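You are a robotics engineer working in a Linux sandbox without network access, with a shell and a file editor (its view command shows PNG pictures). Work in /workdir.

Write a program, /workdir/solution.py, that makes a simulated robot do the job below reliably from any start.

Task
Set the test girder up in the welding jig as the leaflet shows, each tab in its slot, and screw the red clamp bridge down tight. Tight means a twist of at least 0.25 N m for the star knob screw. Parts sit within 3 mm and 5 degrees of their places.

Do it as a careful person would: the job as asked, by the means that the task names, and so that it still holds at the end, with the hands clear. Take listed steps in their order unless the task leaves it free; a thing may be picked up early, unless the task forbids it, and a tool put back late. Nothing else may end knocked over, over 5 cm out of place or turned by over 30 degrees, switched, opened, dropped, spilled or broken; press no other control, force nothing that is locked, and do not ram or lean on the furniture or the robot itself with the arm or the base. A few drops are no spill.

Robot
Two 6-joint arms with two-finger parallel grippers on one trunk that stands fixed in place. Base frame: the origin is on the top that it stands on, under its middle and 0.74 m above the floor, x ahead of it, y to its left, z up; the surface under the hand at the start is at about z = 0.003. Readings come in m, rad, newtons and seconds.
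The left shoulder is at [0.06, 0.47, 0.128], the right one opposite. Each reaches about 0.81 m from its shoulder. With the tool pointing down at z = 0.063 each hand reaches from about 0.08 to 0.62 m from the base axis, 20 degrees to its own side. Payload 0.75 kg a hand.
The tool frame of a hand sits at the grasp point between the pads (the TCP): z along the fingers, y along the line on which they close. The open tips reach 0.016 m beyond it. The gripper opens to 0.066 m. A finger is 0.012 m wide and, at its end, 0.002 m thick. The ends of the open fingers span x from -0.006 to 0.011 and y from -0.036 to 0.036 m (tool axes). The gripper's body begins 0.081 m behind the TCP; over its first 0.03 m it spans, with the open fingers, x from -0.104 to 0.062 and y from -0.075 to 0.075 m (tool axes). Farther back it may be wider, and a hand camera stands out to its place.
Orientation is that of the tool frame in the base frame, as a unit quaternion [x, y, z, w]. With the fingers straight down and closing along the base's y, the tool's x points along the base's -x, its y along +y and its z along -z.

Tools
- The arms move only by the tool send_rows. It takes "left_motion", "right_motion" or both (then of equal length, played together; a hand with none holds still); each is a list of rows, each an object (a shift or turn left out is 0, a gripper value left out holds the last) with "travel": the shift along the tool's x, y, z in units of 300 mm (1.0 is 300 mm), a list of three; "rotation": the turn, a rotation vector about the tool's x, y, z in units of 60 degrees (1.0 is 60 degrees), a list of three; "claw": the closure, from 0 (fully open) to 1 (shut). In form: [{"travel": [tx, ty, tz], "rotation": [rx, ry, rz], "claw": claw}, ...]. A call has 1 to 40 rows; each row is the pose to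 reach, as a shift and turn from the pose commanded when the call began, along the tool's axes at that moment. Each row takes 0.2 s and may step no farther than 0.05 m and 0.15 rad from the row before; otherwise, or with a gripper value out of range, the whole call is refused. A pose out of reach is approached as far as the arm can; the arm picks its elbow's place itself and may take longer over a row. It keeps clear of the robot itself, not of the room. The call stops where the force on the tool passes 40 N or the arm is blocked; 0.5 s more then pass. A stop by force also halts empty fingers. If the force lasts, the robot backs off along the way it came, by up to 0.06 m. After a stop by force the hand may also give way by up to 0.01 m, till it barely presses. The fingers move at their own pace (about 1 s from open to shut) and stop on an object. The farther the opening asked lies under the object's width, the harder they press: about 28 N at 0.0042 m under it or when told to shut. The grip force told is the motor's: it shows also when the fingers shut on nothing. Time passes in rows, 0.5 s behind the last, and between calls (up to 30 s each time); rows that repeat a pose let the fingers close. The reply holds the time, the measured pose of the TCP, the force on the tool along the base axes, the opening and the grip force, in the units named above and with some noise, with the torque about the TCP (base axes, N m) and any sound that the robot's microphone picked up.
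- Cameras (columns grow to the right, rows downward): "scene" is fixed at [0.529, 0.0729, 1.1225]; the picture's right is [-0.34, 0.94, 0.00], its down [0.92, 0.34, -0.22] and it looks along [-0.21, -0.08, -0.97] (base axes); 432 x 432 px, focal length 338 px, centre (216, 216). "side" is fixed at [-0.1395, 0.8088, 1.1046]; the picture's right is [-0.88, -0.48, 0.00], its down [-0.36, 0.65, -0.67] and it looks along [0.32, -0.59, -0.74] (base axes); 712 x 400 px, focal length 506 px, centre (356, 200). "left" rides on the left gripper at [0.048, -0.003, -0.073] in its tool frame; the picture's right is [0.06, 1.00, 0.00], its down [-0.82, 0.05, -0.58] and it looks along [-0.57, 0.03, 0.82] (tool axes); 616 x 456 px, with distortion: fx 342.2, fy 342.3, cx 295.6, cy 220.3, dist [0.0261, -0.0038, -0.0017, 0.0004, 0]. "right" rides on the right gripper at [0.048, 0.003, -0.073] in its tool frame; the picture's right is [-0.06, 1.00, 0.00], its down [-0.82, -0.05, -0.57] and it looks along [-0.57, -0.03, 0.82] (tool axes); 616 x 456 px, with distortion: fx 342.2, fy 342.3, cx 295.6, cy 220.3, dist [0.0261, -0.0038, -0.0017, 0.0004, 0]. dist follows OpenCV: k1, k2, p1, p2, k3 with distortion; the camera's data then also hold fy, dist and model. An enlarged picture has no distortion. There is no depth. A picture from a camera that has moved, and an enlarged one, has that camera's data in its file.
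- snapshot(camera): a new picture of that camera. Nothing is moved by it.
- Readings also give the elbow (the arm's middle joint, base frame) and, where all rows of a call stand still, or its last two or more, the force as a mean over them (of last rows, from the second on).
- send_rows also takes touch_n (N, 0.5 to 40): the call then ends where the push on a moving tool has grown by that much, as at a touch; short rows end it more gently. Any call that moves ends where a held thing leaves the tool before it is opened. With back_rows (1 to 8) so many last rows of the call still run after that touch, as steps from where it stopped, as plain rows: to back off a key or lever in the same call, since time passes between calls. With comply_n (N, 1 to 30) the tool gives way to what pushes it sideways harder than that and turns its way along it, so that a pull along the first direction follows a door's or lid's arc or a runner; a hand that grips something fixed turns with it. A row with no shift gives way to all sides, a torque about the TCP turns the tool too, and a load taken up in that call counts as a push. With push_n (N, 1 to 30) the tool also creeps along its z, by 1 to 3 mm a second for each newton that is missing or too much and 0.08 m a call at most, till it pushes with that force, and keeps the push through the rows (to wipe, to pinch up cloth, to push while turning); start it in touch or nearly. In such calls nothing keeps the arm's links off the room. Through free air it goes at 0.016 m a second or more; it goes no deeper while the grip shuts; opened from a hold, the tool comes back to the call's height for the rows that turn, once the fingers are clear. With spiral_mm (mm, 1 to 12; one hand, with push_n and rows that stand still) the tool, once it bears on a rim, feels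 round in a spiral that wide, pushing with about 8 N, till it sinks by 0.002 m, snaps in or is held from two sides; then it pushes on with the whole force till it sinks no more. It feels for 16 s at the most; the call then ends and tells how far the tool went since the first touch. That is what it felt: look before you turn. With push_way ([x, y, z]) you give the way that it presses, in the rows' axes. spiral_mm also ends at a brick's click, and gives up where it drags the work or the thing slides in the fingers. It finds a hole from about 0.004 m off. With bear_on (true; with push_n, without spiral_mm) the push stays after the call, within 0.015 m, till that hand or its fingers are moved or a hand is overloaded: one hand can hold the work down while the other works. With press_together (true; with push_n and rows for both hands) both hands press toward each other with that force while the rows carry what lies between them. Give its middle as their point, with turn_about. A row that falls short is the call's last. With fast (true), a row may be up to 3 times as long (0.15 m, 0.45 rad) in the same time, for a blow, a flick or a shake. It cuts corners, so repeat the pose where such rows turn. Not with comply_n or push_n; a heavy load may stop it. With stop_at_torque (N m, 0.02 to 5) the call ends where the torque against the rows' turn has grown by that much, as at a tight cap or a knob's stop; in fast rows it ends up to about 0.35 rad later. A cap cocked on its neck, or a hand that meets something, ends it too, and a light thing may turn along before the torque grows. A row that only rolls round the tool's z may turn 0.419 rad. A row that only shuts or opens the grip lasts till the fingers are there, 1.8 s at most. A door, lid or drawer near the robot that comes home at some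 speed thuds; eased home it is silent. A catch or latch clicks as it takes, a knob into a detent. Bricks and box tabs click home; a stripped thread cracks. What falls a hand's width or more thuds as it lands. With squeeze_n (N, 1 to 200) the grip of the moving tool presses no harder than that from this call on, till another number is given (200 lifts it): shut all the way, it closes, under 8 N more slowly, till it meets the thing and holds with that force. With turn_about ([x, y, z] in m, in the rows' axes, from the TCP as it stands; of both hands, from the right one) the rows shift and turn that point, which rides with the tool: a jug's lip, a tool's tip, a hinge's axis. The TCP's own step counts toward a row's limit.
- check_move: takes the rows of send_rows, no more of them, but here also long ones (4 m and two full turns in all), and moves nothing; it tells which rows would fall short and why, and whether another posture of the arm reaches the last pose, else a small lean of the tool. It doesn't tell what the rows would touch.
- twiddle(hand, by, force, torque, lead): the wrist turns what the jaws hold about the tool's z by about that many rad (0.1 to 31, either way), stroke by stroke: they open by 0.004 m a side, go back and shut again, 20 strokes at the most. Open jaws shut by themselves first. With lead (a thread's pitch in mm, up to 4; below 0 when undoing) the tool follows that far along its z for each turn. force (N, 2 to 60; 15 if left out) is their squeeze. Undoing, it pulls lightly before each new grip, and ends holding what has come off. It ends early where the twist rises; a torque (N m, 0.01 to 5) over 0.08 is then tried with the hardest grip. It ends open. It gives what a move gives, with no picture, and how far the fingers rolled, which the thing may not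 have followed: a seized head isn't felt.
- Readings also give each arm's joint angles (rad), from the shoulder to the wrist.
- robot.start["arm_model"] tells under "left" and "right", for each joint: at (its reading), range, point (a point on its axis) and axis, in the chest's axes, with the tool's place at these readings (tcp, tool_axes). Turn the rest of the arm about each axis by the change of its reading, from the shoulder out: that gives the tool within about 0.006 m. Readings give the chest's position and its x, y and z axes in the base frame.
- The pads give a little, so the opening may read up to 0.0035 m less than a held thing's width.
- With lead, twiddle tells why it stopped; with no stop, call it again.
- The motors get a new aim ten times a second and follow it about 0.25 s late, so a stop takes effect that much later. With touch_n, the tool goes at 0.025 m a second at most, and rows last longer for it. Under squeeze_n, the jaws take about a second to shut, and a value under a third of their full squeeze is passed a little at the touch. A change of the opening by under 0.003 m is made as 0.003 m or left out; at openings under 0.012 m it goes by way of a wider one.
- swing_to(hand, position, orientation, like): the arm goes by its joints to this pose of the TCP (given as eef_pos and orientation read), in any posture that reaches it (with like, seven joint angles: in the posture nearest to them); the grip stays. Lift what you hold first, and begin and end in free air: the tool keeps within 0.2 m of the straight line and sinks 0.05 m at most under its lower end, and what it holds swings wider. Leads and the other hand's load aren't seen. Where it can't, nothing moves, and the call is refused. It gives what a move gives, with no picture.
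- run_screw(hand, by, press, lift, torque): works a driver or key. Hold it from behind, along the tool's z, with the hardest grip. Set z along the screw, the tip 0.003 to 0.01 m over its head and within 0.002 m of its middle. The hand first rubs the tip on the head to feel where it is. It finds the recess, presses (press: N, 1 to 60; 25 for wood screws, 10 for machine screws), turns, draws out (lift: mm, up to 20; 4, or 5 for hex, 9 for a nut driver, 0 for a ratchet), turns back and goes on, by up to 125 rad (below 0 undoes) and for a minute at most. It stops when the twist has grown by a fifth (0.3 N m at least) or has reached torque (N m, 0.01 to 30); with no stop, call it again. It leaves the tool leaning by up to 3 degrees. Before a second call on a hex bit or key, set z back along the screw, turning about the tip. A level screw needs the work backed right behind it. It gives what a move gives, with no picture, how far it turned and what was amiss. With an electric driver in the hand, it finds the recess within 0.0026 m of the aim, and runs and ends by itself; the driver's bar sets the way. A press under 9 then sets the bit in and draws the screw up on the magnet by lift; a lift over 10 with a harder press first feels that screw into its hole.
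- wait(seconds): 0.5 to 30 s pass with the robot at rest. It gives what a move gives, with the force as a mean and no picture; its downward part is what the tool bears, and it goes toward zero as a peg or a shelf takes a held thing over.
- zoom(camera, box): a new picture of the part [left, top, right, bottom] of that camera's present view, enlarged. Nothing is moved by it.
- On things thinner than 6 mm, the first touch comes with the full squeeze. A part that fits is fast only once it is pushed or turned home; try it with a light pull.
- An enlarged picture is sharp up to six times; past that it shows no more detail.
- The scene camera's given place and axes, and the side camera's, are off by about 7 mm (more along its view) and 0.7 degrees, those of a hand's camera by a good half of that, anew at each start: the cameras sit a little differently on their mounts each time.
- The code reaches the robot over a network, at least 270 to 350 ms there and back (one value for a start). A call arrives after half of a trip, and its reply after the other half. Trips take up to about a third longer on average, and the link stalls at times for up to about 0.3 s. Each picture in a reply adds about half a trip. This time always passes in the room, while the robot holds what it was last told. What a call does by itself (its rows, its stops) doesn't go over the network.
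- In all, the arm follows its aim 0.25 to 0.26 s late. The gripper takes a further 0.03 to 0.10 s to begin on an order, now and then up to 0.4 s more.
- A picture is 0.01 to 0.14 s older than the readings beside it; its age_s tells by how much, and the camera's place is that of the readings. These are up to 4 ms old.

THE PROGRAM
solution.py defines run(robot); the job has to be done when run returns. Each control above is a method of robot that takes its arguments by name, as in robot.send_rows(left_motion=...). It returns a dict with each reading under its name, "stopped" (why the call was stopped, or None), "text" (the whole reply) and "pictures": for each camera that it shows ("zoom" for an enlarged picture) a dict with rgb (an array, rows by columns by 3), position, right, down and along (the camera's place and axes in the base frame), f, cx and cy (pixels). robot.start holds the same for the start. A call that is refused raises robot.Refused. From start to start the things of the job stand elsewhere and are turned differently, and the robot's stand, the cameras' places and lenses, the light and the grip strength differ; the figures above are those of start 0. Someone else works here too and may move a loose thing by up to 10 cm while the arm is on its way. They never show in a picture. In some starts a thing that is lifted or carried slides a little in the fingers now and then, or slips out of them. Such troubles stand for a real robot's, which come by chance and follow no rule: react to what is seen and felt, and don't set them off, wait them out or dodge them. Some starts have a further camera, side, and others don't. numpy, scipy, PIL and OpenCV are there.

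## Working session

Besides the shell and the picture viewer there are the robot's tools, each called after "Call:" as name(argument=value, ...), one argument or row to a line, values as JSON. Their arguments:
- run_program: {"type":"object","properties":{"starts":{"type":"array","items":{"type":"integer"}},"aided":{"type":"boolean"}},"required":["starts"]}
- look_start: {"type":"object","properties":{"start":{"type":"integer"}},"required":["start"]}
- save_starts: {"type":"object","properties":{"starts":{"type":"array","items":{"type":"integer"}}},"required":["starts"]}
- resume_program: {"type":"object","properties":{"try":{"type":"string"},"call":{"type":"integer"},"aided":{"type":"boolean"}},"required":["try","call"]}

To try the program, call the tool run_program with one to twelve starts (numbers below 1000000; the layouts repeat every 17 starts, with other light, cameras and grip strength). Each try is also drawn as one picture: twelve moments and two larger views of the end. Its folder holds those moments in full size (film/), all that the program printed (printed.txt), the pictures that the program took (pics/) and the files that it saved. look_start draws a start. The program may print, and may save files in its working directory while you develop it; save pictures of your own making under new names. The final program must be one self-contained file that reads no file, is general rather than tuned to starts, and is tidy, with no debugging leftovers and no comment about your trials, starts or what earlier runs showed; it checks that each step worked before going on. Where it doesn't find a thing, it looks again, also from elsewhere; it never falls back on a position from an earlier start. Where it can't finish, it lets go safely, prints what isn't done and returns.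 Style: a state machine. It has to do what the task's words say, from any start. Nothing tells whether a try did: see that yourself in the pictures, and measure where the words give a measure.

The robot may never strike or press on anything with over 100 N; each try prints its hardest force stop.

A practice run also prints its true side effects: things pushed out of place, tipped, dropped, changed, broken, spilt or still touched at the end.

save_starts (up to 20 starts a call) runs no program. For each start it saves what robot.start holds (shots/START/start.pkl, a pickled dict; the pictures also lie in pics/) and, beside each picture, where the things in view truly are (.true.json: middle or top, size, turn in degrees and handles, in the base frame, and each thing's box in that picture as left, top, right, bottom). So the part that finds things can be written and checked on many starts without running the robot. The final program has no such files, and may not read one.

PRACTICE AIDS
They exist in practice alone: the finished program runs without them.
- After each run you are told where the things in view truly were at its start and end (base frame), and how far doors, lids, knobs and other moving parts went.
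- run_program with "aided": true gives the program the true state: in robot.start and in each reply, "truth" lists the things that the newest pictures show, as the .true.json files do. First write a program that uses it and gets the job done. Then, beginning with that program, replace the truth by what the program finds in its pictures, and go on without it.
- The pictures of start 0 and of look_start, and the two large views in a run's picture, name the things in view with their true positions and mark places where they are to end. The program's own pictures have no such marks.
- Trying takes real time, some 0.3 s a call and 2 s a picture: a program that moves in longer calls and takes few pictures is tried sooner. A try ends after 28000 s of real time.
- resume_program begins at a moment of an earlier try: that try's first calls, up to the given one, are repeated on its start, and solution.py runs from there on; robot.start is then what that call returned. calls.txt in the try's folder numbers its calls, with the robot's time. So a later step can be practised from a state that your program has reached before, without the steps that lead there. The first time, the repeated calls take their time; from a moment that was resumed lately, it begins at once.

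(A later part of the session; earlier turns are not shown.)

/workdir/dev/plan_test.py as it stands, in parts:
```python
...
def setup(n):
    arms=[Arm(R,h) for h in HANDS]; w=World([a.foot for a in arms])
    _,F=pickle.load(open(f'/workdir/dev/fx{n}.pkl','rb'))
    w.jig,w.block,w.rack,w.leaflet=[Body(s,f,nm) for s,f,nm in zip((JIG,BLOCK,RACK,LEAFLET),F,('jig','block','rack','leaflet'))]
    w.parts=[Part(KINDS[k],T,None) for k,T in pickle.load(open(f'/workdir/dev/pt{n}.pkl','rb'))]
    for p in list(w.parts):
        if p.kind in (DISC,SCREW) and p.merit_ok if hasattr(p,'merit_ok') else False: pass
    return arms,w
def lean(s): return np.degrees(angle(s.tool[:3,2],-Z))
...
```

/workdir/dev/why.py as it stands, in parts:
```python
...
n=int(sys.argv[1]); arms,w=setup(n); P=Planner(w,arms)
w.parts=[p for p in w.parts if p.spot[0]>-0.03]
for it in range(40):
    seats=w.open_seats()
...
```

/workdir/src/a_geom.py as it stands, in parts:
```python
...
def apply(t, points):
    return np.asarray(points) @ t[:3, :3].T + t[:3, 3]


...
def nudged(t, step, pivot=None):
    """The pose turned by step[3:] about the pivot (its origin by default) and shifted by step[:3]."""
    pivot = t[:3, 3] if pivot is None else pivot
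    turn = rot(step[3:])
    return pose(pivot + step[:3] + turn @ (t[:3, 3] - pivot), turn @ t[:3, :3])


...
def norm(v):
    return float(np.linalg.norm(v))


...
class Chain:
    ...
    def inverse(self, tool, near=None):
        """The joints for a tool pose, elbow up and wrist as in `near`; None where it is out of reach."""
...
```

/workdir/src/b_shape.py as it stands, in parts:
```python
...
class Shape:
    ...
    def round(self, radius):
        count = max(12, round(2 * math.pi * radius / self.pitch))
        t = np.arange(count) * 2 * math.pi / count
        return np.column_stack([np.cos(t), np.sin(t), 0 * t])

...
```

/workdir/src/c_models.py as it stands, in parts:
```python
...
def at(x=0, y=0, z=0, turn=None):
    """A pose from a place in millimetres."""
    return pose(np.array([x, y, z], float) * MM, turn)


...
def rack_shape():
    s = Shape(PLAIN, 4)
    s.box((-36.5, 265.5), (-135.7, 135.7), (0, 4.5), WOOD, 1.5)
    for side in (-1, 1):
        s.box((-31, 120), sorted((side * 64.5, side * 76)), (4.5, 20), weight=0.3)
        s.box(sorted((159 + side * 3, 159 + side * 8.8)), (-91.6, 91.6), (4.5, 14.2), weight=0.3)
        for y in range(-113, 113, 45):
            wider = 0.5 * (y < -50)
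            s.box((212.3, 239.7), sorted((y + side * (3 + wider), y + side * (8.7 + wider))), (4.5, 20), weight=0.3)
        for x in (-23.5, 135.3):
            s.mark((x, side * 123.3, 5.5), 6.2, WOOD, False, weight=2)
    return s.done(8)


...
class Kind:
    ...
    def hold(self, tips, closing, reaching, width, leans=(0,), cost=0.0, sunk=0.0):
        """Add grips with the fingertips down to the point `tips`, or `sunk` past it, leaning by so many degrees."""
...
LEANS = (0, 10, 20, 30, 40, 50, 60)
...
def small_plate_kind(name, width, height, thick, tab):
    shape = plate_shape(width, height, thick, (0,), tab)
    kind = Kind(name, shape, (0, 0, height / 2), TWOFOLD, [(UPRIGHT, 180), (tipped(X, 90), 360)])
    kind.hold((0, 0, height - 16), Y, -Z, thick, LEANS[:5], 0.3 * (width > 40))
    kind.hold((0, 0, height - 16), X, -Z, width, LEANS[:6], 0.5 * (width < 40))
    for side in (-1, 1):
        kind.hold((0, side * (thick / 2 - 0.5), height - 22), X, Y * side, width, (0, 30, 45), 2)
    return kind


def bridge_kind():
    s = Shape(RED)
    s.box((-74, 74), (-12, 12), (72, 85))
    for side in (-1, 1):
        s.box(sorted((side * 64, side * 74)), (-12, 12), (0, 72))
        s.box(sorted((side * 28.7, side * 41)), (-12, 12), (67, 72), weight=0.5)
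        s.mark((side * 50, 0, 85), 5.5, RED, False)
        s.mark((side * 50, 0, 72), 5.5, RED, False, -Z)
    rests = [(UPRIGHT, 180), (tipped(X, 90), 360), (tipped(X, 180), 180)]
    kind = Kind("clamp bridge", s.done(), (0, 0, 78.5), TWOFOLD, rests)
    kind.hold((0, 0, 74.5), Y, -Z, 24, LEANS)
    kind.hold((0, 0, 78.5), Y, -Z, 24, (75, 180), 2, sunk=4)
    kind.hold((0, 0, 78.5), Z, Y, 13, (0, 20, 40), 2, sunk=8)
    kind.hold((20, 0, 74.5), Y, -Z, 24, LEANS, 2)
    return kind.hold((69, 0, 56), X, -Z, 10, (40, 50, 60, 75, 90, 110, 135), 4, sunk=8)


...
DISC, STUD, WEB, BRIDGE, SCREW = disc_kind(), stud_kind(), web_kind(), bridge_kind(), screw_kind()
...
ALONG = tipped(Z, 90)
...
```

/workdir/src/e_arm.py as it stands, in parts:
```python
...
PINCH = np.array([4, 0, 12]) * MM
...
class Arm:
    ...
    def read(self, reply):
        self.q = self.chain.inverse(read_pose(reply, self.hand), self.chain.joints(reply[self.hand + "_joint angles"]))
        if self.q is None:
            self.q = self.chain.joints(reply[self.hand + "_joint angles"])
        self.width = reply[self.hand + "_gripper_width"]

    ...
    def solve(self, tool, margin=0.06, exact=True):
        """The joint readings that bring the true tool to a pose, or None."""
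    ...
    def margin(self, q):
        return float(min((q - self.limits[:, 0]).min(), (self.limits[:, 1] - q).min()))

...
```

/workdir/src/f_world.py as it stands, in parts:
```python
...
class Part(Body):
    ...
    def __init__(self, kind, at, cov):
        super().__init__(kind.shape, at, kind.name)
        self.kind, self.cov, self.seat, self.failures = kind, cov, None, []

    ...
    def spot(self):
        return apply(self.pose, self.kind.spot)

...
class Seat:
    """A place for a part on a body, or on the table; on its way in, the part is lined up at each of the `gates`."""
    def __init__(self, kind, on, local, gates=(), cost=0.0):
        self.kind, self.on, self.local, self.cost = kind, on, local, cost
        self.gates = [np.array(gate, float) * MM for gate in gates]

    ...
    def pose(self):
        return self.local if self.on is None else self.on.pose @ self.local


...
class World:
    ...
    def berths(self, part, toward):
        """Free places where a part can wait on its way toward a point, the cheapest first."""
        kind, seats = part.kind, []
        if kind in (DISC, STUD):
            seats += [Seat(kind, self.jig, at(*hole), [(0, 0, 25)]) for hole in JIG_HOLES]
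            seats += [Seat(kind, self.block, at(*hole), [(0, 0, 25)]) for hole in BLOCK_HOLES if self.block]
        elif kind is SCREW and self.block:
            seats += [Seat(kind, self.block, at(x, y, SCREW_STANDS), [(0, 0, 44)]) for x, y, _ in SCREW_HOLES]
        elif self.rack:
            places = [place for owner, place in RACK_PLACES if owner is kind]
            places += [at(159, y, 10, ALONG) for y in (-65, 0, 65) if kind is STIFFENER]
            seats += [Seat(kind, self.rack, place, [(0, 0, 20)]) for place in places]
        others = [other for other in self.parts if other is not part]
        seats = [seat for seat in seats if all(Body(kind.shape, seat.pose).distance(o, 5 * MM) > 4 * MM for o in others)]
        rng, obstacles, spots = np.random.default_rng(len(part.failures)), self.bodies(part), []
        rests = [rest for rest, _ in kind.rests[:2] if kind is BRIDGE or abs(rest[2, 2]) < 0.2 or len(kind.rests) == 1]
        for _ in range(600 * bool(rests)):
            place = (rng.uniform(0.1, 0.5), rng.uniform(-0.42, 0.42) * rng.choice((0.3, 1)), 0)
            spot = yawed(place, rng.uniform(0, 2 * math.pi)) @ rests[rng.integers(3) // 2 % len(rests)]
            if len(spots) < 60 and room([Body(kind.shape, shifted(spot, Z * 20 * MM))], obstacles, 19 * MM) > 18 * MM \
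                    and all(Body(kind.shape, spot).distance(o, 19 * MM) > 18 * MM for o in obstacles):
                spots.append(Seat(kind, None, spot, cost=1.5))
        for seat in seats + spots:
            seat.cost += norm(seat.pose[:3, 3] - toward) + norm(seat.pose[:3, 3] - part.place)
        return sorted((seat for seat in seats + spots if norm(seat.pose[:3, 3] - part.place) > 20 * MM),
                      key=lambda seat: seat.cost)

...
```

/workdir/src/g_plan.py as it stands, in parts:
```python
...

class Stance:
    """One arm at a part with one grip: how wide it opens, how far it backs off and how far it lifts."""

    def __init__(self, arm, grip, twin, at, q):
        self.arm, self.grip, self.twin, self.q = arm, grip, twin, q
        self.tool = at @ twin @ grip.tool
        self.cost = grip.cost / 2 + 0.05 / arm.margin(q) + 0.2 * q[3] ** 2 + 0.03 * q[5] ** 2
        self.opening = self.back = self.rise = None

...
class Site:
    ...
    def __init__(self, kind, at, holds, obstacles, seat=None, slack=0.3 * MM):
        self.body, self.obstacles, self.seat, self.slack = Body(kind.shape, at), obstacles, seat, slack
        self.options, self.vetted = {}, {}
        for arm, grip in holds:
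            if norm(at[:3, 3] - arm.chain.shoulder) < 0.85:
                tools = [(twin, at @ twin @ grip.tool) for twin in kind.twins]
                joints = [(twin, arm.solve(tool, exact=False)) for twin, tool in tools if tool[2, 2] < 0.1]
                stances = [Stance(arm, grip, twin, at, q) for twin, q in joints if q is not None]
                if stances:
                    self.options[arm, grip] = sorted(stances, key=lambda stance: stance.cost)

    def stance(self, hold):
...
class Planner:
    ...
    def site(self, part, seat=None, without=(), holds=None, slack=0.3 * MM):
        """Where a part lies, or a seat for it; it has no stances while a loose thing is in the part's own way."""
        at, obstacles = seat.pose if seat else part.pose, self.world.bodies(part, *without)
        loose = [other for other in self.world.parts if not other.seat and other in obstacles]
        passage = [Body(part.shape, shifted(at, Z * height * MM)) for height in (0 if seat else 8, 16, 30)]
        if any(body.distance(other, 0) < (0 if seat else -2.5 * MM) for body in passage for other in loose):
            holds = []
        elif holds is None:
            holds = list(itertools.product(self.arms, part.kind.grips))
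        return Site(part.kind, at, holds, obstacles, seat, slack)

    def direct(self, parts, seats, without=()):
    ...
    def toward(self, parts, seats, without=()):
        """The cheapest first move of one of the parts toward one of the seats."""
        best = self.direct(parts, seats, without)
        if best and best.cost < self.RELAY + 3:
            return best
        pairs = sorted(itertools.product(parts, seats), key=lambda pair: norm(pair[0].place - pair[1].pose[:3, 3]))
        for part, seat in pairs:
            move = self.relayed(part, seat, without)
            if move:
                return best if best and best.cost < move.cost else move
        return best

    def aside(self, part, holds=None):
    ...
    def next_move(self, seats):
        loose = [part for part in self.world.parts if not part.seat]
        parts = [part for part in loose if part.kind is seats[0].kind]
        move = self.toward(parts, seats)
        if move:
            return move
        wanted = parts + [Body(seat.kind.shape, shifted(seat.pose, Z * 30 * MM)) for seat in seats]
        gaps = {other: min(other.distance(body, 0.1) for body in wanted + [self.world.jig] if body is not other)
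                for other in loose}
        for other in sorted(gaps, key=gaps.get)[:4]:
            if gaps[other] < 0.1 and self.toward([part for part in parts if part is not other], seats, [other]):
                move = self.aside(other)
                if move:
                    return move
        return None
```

```bash
cd /workdir; python - <<'EOF'
p='/workdir/src/c_models.py'; s=open(p).read()
s=s.replace('''    kind.hold((0, 0, height - 16), Y, -Z, thick, LEANS[:5], 0.3 * (width > 40))
''','''    for x in (0, -4, 4) if width < 40 else (0,):
        kind.hold((x, 0, height - 16), Y, -Z, thick, LEANS[:5], 0.3 * (width > 40) + 0.1 * bool(x))
''')
s=s.replace('''    kind.hold((0, 0, 78.5), Z, Y, 13, (0, 20, 40), 2, sunk=8)
''','''    for side in (-1, 1):
        kind.hold((0, 0, 78.5), Z, Y * side, 13, (0, 20, 40), 2, sunk=8)
''').replace('''kind.hold((69, 0, 56), X, -Z, 10, (40, 50, 60, 75, 90, 110, 135), 4, sunk=8)''','''kind.hold((69, 0, 50), X, -Z, 10, (50, 60, 75, 90, 110, 135), 8, sunk=8)''')
s=s.replace('''    for side in (-1, 1):
        kind.hold((0, 0, 78.5), Z, Y * side, 13, (0, 20, 40), 2, sunk=8)
''','''    kind.hold((0, 0, 78.5), Z, Y, 13, (0, 20, 40), 2, sunk=8)
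''')
s=s.replace('''    for side in (-1, 1):
        kind.hold((0, side * (thick / 2 - 0.5), height - 22), X, Y * side, width, (0, 30, 45), 2)
    return kind
''','''    return kind.hold((0, thick / 2 - 0.5, height - 22), X, Y, width, (0, 30, 45), 2)
''')
open(p,'w').write(s)

p='/workdir/src/g_plan.py'; s=open(p).read()
s=s.replace('''    def __init__(self, arm, grip, twin, at, q):
        self.arm, self.grip, self.twin, self.q = arm, grip, twin, q
        self.tool = at @ twin @ grip.tool
        self.cost = grip.cost / 2 + 0.05 / arm.margin(q) + 0.2 * q[3] ** 2 + 0.03 * q[5] ** 2
''','''    def __init__(self, arm, grip, local, at, q, cost):
        self.arm, self.grip, self.local, self.tool, self.q = arm, grip, local, at @ local, q
        self.cost = cost + grip.cost / 2 + 0.05 / arm.margin(q) + 0.2 * q[3] ** 2 + 0.03 * q[5] ** 2
''')
s=s.replace('''        for arm, grip in holds:
            if norm(at[:3, 3] - arm.chain.shoulder) < 0.85:
                tools = [(twin, at @ twin @ grip.tool) for twin in kind.twins]
                joints = [(twin, arm.solve(tool, exact=False)) for twin, tool in tools if tool[2, 2] < 0.1]
                stances = [Stance(arm, grip, twin, at, q) for twin, q in joints if q is not None]
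                if stances:
                    self.options[arm, grip] = sorted(stances, key=lambda stance: stance.cost)
''','''        skews = (0, -7, 7, -13, 13) if kind is BRIDGE and not seat else (0,)
        for arm, grip in holds:
            stances = []
            for twin, skew in itertools.product(kind.twins, skews):
                local = twin @ nudged(grip.tool, np.r_[0, 0, 0, grip.tool[:3, 0] * skew * DEG], apply(grip.tool, PINCH))
                tool = at @ local
                q = arm.solve(tool, exact=False) if tool[2, 2] < 0.1 else None
                if q is not None:
                    stances.append(Stance(arm, grip, local, at, q, abs(skew) / 4))
            if stances:
                self.options[arm, grip] = sorted(stances, key=lambda stance: stance.cost)
''')
s=s.replace('''                local = twin @ nudged(grip.tool, np.r_[0, 0, 0, grip.tool[:3, 0] * skew * DEG], apply(grip.tool, PINCH))
''','''                local = twin @ grip.tool @ skew
''').replace('''        skews = (0, -7, 7, -13, 13) if kind is BRIDGE and not seat else (0,)
''','''        skews = SKEWS if kind is BRIDGE and not seat else SKEWS[:1]
''').replace("Stance(arm, grip, local, at, q, abs(skew) / 4)","Stance(arm, grip, local, at, q, 14 * abs(skew[1, 2]))")
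s=s.replace('''class Stance:''','''# The bridge may be taken a little askew where there is no other way; it comes square as the fingers close.
SKEWS = [nudged(np.eye(4), np.r_[0, 0, 0, X * skew * DEG], PINCH / 2) for skew in (0, -7, 7, -13, 13)]


class Stance:''')
s=s.replace('''            holds = list(itertools.product(self.arms, part.kind.grips))
''','''            arms = [arm for arm in self.arms if norm(at[:3, 3] - arm.chain.shoulder) < 0.85]
            holds = list(itertools.product(arms, part.kind.grips))
''')
open(p,'w').write(s)

p='/workdir/src/f_world.py'; s=open(p).read()
s=s.replace('''        elif self.rack:
''','''        elif kind is BRIDGE and self.block:
            seats += [Seat(kind, self.block, at(x, y, z, ALONG), cost=1.5) for x, z in ((-5, 46), (-170, 26))
                      for y in (-60, -90)]
        elif self.rack:
''')
s=s.replace('''        rests = [rest for rest, _ in kind.rests[:2] if kind is BRIDGE or abs(rest[2, 2]) < 0.2 or len(kind.rests) == 1]
        for _ in range(600 * bool(rests)):
''','''        rests = [rest for rest, _ in kind.rests if kind is BRIDGE or len(kind.rests) == 1 or abs(rest[2, 2]) < 0.9][:2]
        for _ in range(600):
''')
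open(p,'w').write(s)
p='/workdir/dev/plan_test.py'; s=open(p).read()
s=s.replace('''    for p in list(w.parts):
        if p.kind in (DISC,SCREW) and p.merit_ok if hasattr(p,'merit_ok') else False: pass
''','''    w.parts=[p for p in w.parts if p.spot[0]>-0.03]
''')
open(p,'w').write(s)
EOF
export OMP_NUM_THREADS=1 OPENBLAS_NUM_THREADS=1; (timeout 550 python dev/plan_test.py 17 20 21 25 > dev/o1.txt 2>&1 &  timeout 550 python dev/plan_test.py 22 23 26 27 29 32 > dev/o2.txt 2>&1; wait); cat dev/o1.txt dev/o2.txt | sed -E 's/[a-z]+:[LR]0\.[0-9]\[[0-9,|]*\] ?/./g'; python dev/why.py 21 12 | cut -c1-150
```

```text
17 L0 5 .....disc:R1.1[23,29|9,9] ...........scre:R1.5[54,29|9,9]
20 L3 11 .....disc:R2.0[42,49|9,9] ..........brid>block:R12.8[23,90|9,9](5s) ..scre:R2.7[36,59|6,9]
21 L4 69 ....disc>table:R12.5[0,36|4,9](15s) ..flan:L1.0[20,20|5,5] web:L1.0[20,20|9,9] stif>rack:L5.4[0,0|9,9] .stif>rack:L5.5[0,0|9,9] .NOPLAN:stiffe@[401. 264.  39.](36s) NOPLAN:stiffe@[401. 309.  39.](11s) ..flan:L1.0[20,20|5,5] brid:R1.8[39,40|9,9] scre:R1.0[41,40|9,9] scre:R2.1[22,59|9,9]
25 L8 16 ....disc:R1.2[29,29|9,9] disc:R1.5[26,40|9,9] ..........brid>table:R6.9[9,10|9,9] .scre:R1.8[33,50|9,9] scre>block:R8.7[16,70|6,9](9s) scre:R1.2[40,40|9,9]
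22 L5 4 .....disc:R1.0[29,29|9,9] ..........brid:R3.0[9,10|9,9] scre:R1.6[30,50|9,9] scre:R1.9[37,50|9,9]
23 L6 91 ...disc:R1.2[36,29|9,9] disc>table:L20.4[50,40|9,9](25s) disc>jig:R6.2[40,50|9,9](24s) .NOPLAN:stop d@[390. 175.   9.](35s) ............scre:R4.3[15,82|4,9]
26 L9 10 .....disc:L1.0[24,29|9,9] ..........brid>block:R10.3[84,90|9,9] ..scre:R1.6[32,50|9,9]
27 L10 24 ...disc:L1.0[29,29|9,9] disc:R1.2[28,40|9,9] disc>table:R10.8[27,21|9,9](6s) ...........brid>table:R7.2[30,29|9,9] .scre:R2.0[37,49|9,9] scre>block:R8.5[30,70|9,9](10s) scre:R1.4[40,40|9,9]
29 L12 21 .....disc:R1.1[29,29|9,9] ..........brid>table:R7.1[10,10|9,9] .scre:R1.6[35,50|6,9] scre>block:R10.2[12,70|5,9](13s) .
32 L15 25 ....disc:R1.2[25,29|9,9] .flan:L1.0[29,29|5,5] ........brid>block:R13.3[84,90|9,9](6s) brid:L3.3[50,49|9,9] scre>block:R11.0[20,70|5,9](13s) scre:R1.3[40,40|9,9] NOPLAN:star k@[ 490. -240.   20.](0s)
stop disc [ 276.11 -308.98   21.45] [  0. 125.   0.] yaw -90.0
 start
    ('r', 'OK') [15, 16, 20, 21]
    ('r', 'arm_fits:138 vet:116') [14, 15, 16, 21, 22, 23]
    ('r', 'vet:116') [0, 1, 2, 3, 4, 5, 6, 7, 8, 9, 10, 11, 12, 13, 14, 15, 16, 17, 18, 19, 20, 21, 22, 23, 24]
    ('r', 'way_out:148(b0) way_out:148(b0) vet:123') [17]
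 end
    ('l', 'OK') [1, 2, 3, 4, 5, 6, 7, 8, 9, 10]
    ('l', 'arm_fits:136(noik) way_out:148(b45) vet:123') [1, 3, 4, 8, 9, 11]
    ('l', 'arm_fits:138 vet:116') [0, 1, 9, 10, 11, 12, 18]
    ('l', 'arm_fits:138 way_out:148(b45) vet:123') [0, 11]
    ('l', 'vet:116') [17, 19, 20]
    ('r', 'OK') [1, 2, 3, 4, 5, 6, 7, 8, 9, 10, 11]
    ('r', 'arm_fits:136(noik) way_out:148(b45) vet:123') [0, 1, 2, 3, 9, 10, 11]
    ('r', 'arm_fits:138 vet:116') [0, 9, 10, 11, 12, 18]
    ('r', 'vet:116') [12, 17, 18, 19, 20]
```

```bash
cd /workdir; export OMP_NUM_THREADS=1 OPENBLAS_NUM_THREADS=1; cat > dev/t29.py <<'EOF'
from plan_test import *
for n in (26,32,20):
    arms,w=setup(n); b=[p for p in w.parts if p.kind is BRIDGE][0]; a=arms[1]
    print(n,b.spot*1000,b.pose[:3,:3].round(2).tolist())
    for gi,g in enumerate(BRIDGE.grips[:13]):
        out=[]
        for sk in SKEWS:
            t=b.pose@g.tool@sk; q=a.chain.inverse(t); out.append('%.2f'%q[0] if q is not None else '-')
        print('  ',gi,out,q)
    break
print(a.limits, a.chain.hand)
EOF
python dev/t29.py; python dev/why.py 21 13 | cut -c1-180
```

```text
26 [  34.   -186.52   80.31] [[0.29, -0.95, -0.09], [0.96, 0.28, 0.04], [-0.01, -0.09, 1.0]]
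   0 ['2.24', '2.12', '2.32', '1.97', '2.37'] [ 2.37 -0.16  2.69 -1.4   1.07  2.21]
   1 ['2.14', '2.01', '2.22', '1.88', '2.27'] [ 2.27 -0.23  2.61 -1.2   0.98  1.89]
   2 ['2.03', '1.91', '2.12', '1.79', '2.18'] [ 2.18 -0.24  2.51 -0.97  0.94  1.57]
   3 ['1.93', '1.82', '2.02', '1.72', '2.08'] [ 2.08 -0.22  2.41 -0.74  0.96  1.27]
   4 ['1.85', '1.75', '1.93', '1.66', '1.99'] [ 1.99 -0.17  2.3  -0.54  1.03  1.02]
   5 ['1.77', '1.69', '1.85', '1.61', '1.91'] [ 1.91 -0.09  2.19 -0.39  1.13  0.83]
   6 ['1.72', '1.64', '1.79', '1.57', '1.84'] [ 1.84 -0.    2.08 -0.28  1.26  0.67]
   7 ['1.67', '1.60', '1.73', '1.53', '1.79'] [ 1.79  0.1   1.97 -0.19  1.4   0.56]
   8 ['1.63', '1.56', '1.69', '1.50', '1.74'] [ 1.74  0.2   1.86 -0.12  1.55  0.47]
   9 ['1.60', '1.53', '1.65', '1.48', '1.70'] [ 1.7   0.31  1.76 -0.07  1.69  0.4 ]
   10 ['1.57', '1.51', '1.62', '1.46', '1.67'] [ 1.67  0.42  1.66 -0.03  1.84  0.34]
   11 ['1.55', '1.49', '1.60', '1.45', '1.65'] [1.65 0.52 1.58 0.01 1.97 0.3 ]
   12 ['1.53', '1.48', '1.58', '1.43', '1.63'] [1.63 0.63 1.51 0.04 2.11 0.26]
[[-1.13  1.34]
 [-1.82  1.22]
 [ 0.35  3.11]
 [-3.05  3.05]
 [ 0.12  2.2 ]
 [-3.05  3.05]] 0.1998111358258093
stiffener [401.37 263.97  39.5 ] [-15.5 -28.    6. ] yaw 0.0
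 start
    ('l', 'OK') [0, 1, 2, 3, 4, 5, 6, 7, 8, 9, 10, 11, 12, 13, 14, 15, 16, 17, 18, 19, 20, 21, 22, 23, 24, 25, 26, 27, 28, 29, 30, 31, 32, 33, 34, 35, 36, 37, 38, 39, 40, 41, 42, 4
    ('l', 'arm_fits:138 vet:116') [63, 64, 74, 75, 76, 77, 78, 83, 84]
 end
    ('l', 'vet:116') [54, 55, 63, 64, 65, 66, 74, 75, 76, 77, 78, 83, 84, 85]
    ('r', 'OK') [3, 4, 5, 12, 13, 14, 21, 22, 23, 30, 31, 32, 39, 40, 41, 48, 49, 50]
    ('r', 'vet:116') [0, 1, 2, 3, 4, 5, 6, 7, 8, 9, 10, 11, 12, 13, 14, 15, 16, 17, 18, 19, 20, 21, 22, 23, 24, 25, 26, 27, 28, 29, 31, 32, 33, 34, 35, 36, 37, 38, 40, 41, 42, 43, 
    ('r', 'way_out:148(b0) way_out:148(b0) vet:123') [30, 39]
```

```bash
cd /workdir; python - <<'EOF'
p='/workdir/src/f_world.py'; s=open(p).read()
s=s.replace("for y in (-65, 0, 65) if kind is STIFFENER]","for y in (-76, 0, 76) if kind is STIFFENER]")
open(p,'w').write(s)
p='/workdir/src/g_plan.py'; s=open(p).read()
s=s.replace('''        move = self.toward(parts, seats)
        if move:
            return move
''','''        alike = [part for part in self.world.parts if part.seat and part.kind is seats[0].kind]
        move = self.toward(parts, seats)
        if move:
            return move
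''').replace('''                if move:
                    return move
        return None
''','''                if move:
                    return move
        return self.direct([part for part in alike if self.toward(parts, [part.seat], [part])], seats)
''')
open(p,'w').write(s)
EOF
export OMP_NUM_THREADS=1 OPENBLAS_NUM_THREADS=1; timeout 550 python dev/plan_test.py 21; cat runs/007_start3/solution.py | head -70; cat runs/007_start3/printed.txt | head -60
```

```text
21 L4 74 disc:R0.2[0,0|9,9] disc:R0.2[1,0|9,9] disc:R0.3[0,0|9,9] disc:R0.3[9,10|9,9] disc>table:R12.5[0,36|4,9](14s) disc:L0.8[24,29|9,9] stud:R0.1[0,0|9,9] flan:L1.0[20,20|5,5] web:L1.0[20,20|9,9] stif>rack:L5.4[0,0|9,9] stif:R0.8[20,20|9,9] stif>rack:L5.4[0,0|9,9] stif:R0.8[20,20|9,9] stif:R0.5[0,0|9,9](35s) stif>rack:L5.5[0,0|9,9] stif:R0.8[20,20|9,9] stif:R0.6[0,0|9,9](15s) stif>rack:L5.5[0,0|9,9] stif:R0.8[20,20|9,9] plat:L0.6[10,10|5,5] plat:R0.7[29,29|5,5] flan:L1.0[20,20|5,5] brid:R1.8[39,40|9,9] scre:R1.0[41,40|9,9] scre:R2.1[22,59|9,9]
import sys; sys.path.insert(0,'/workdir/dev')
from mini import *
def run(robot):
    m=Mini(robot)
    try: go(m)
    finally: m.save()
def go(m):
    L,R='left','right'
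    def J(h,T): m.joint(h,true2read(m,h,T))
    J(R,pose([0.3,-0.02,0.2],ori(70,-50)))
    show=[0.3,0.2,0.2]
    for yaw in (0,-45,-90,-135):
        J(L,pose(np.add(show,[0,0,-0.03]),ori(yaw))); m.snap(R)
    m.snap(L); m.zoom(L,[130,120,450,360]); m.snap(R)
    k=0
    for name,p,yaw,sy in (('stiff',[0.452,0.497,0.069],0,0),('end',[0.452,0.272,0.068],0,0),('web',[0.385,0.385,0.066],-90,-90),('flange',[0.316,0.385,0.035],-90,-90)):
        J(L,pose(np.add(p,[0,0,0.1]),ori(yaw))); m.claw(L,0.03 if name!='flange' else 0.066)
        print(name,reach(m,L,pose(np.add(p,[0,0,0.035]),ori(yaw)))*1e3); m.snap(L)
        print(reach(m,L,pose(p,ori(yaw)),step=0.01)*1e3); m.snap(L)
        r=m.claw(L,0); print(r['left_gripper_width'],r['left_grasp_force']); m.snap(L)
        m.line(L,shifted(m.cmd[L],[0,0,0.12]),step=0.015)
        J(L,pose(np.add(show,[0,0,0.05]),ori(sy))); m.snap(L); m.snap(R); m.zoom(R,[170,130,450,340])
        J(L,pose(np.add(show,[0,0,0.05]),ori(-90-sy))); m.snap(R); m.zoom(R,[170,130,450,340])
        if name=='flange':
            J(L,pose([0.28,0.05,0.12],ori(-90))) if False else None
        J(L,pose([0.2+0.09*k,0.68,0.2],ori(-90 if k>1 else 0))); k+=1
        m.line(L,shifted(m.cmd[L],[0,0,-0.2+p[2]+0.005]),step=0.015); m.claw(L,0.066); m.line(L,shifted(m.cmd[L],[0,0,0.12]))
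    J(R,pose([0.3,-0.2,0.25],ori(0)))
    J(L,pose([0.3,0.0+0.12,0.2],ori(-70,-50)))
    show=[0.3,-0.1,0.25]
    for name,p,yaw in (('stud',[0.452,-0.199,0.088],0),('disc',[0.471,-0.437,0.036],0)):
        J(R,pose(np.add(p,[0,0,0.1]),ori(yaw)))
        print(name,reach(m,R,pose(np.add(p,[0,0,0.035]),ori(yaw)))*1e3); m.snap(R)
        print(reach(m,R,pose(p,ori(yaw)),step=0.01)*1e3)
        r=m.claw(R,0); print(r['right_gripper_width'],r['right_grasp_force']); m.snap(R)
        m.line(R,shifted(m.cmd[R],[0,0,0.12]),step=0.015)
        J(R,pose(show,ori(90))); m.snap(R); m.snap(L); m.zoom(L,[200,150,420,315])
        J(R,pose(np.add(p,[0,0,0.1]),ori(yaw))); reach(m,R,pose(np.add(p,[0,0,0.025]),ori(yaw)))
        m.line(R,shifted(m.cmd[R],[0,0,-0.025]),step=0.005); m.claw(R,0.066); m.line(R,shifted(m.cmd[R],[0,0,0.12]))
stiff [-0.74667005  0.29238807 -0.09765193  2.4039207   0.17577706  1.79574423]
[-0.51645027 -0.63115225  0.73146228 -1.40953779  4.02624503  2.60250108]
0.004 32.4
end [ 0.5334584   1.05487184  1.62430558  1.61617846  0.12151924 -0.70565436]
[-1.00264864  0.91637276 -0.05232517  1.87873793 -0.00324507  0.09106186]
0.0054 32.7
web [-0.55742168 -0.17391399 -0.1878821   2.96150376  3.19345771  7.68831949]
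[-0.10286987  0.52330529 -0.55113108  4.992473   -1.10760831  2.90844374]
0.0047 32.8
flange [-0.68282021 -0.16471907 -0.04252102 -0.6427009   4.66553382  0.25146212]
[ 0.38687627  0.57378947 -0.68837531  4.30091813  3.23971294 -0.32503806]
0.0556 33.4
stud [-0.61693889  0.39894831 -0.70579422  2.4632611   5.82545889 -4.26104353]
[-0.47709229  0.63210285 -0.15567159  4.07036433  5.53980377  1.79027864]
0.023 33.3
disc [-0.12774685 -1.18438133  0.21893261  0.77812581  1.10867917  0.524702  ]
[ 0.03085978  0.6872963   1.51353902  4.11173351 -4.69320474 -5.34224246]
0.0418 33.1
```

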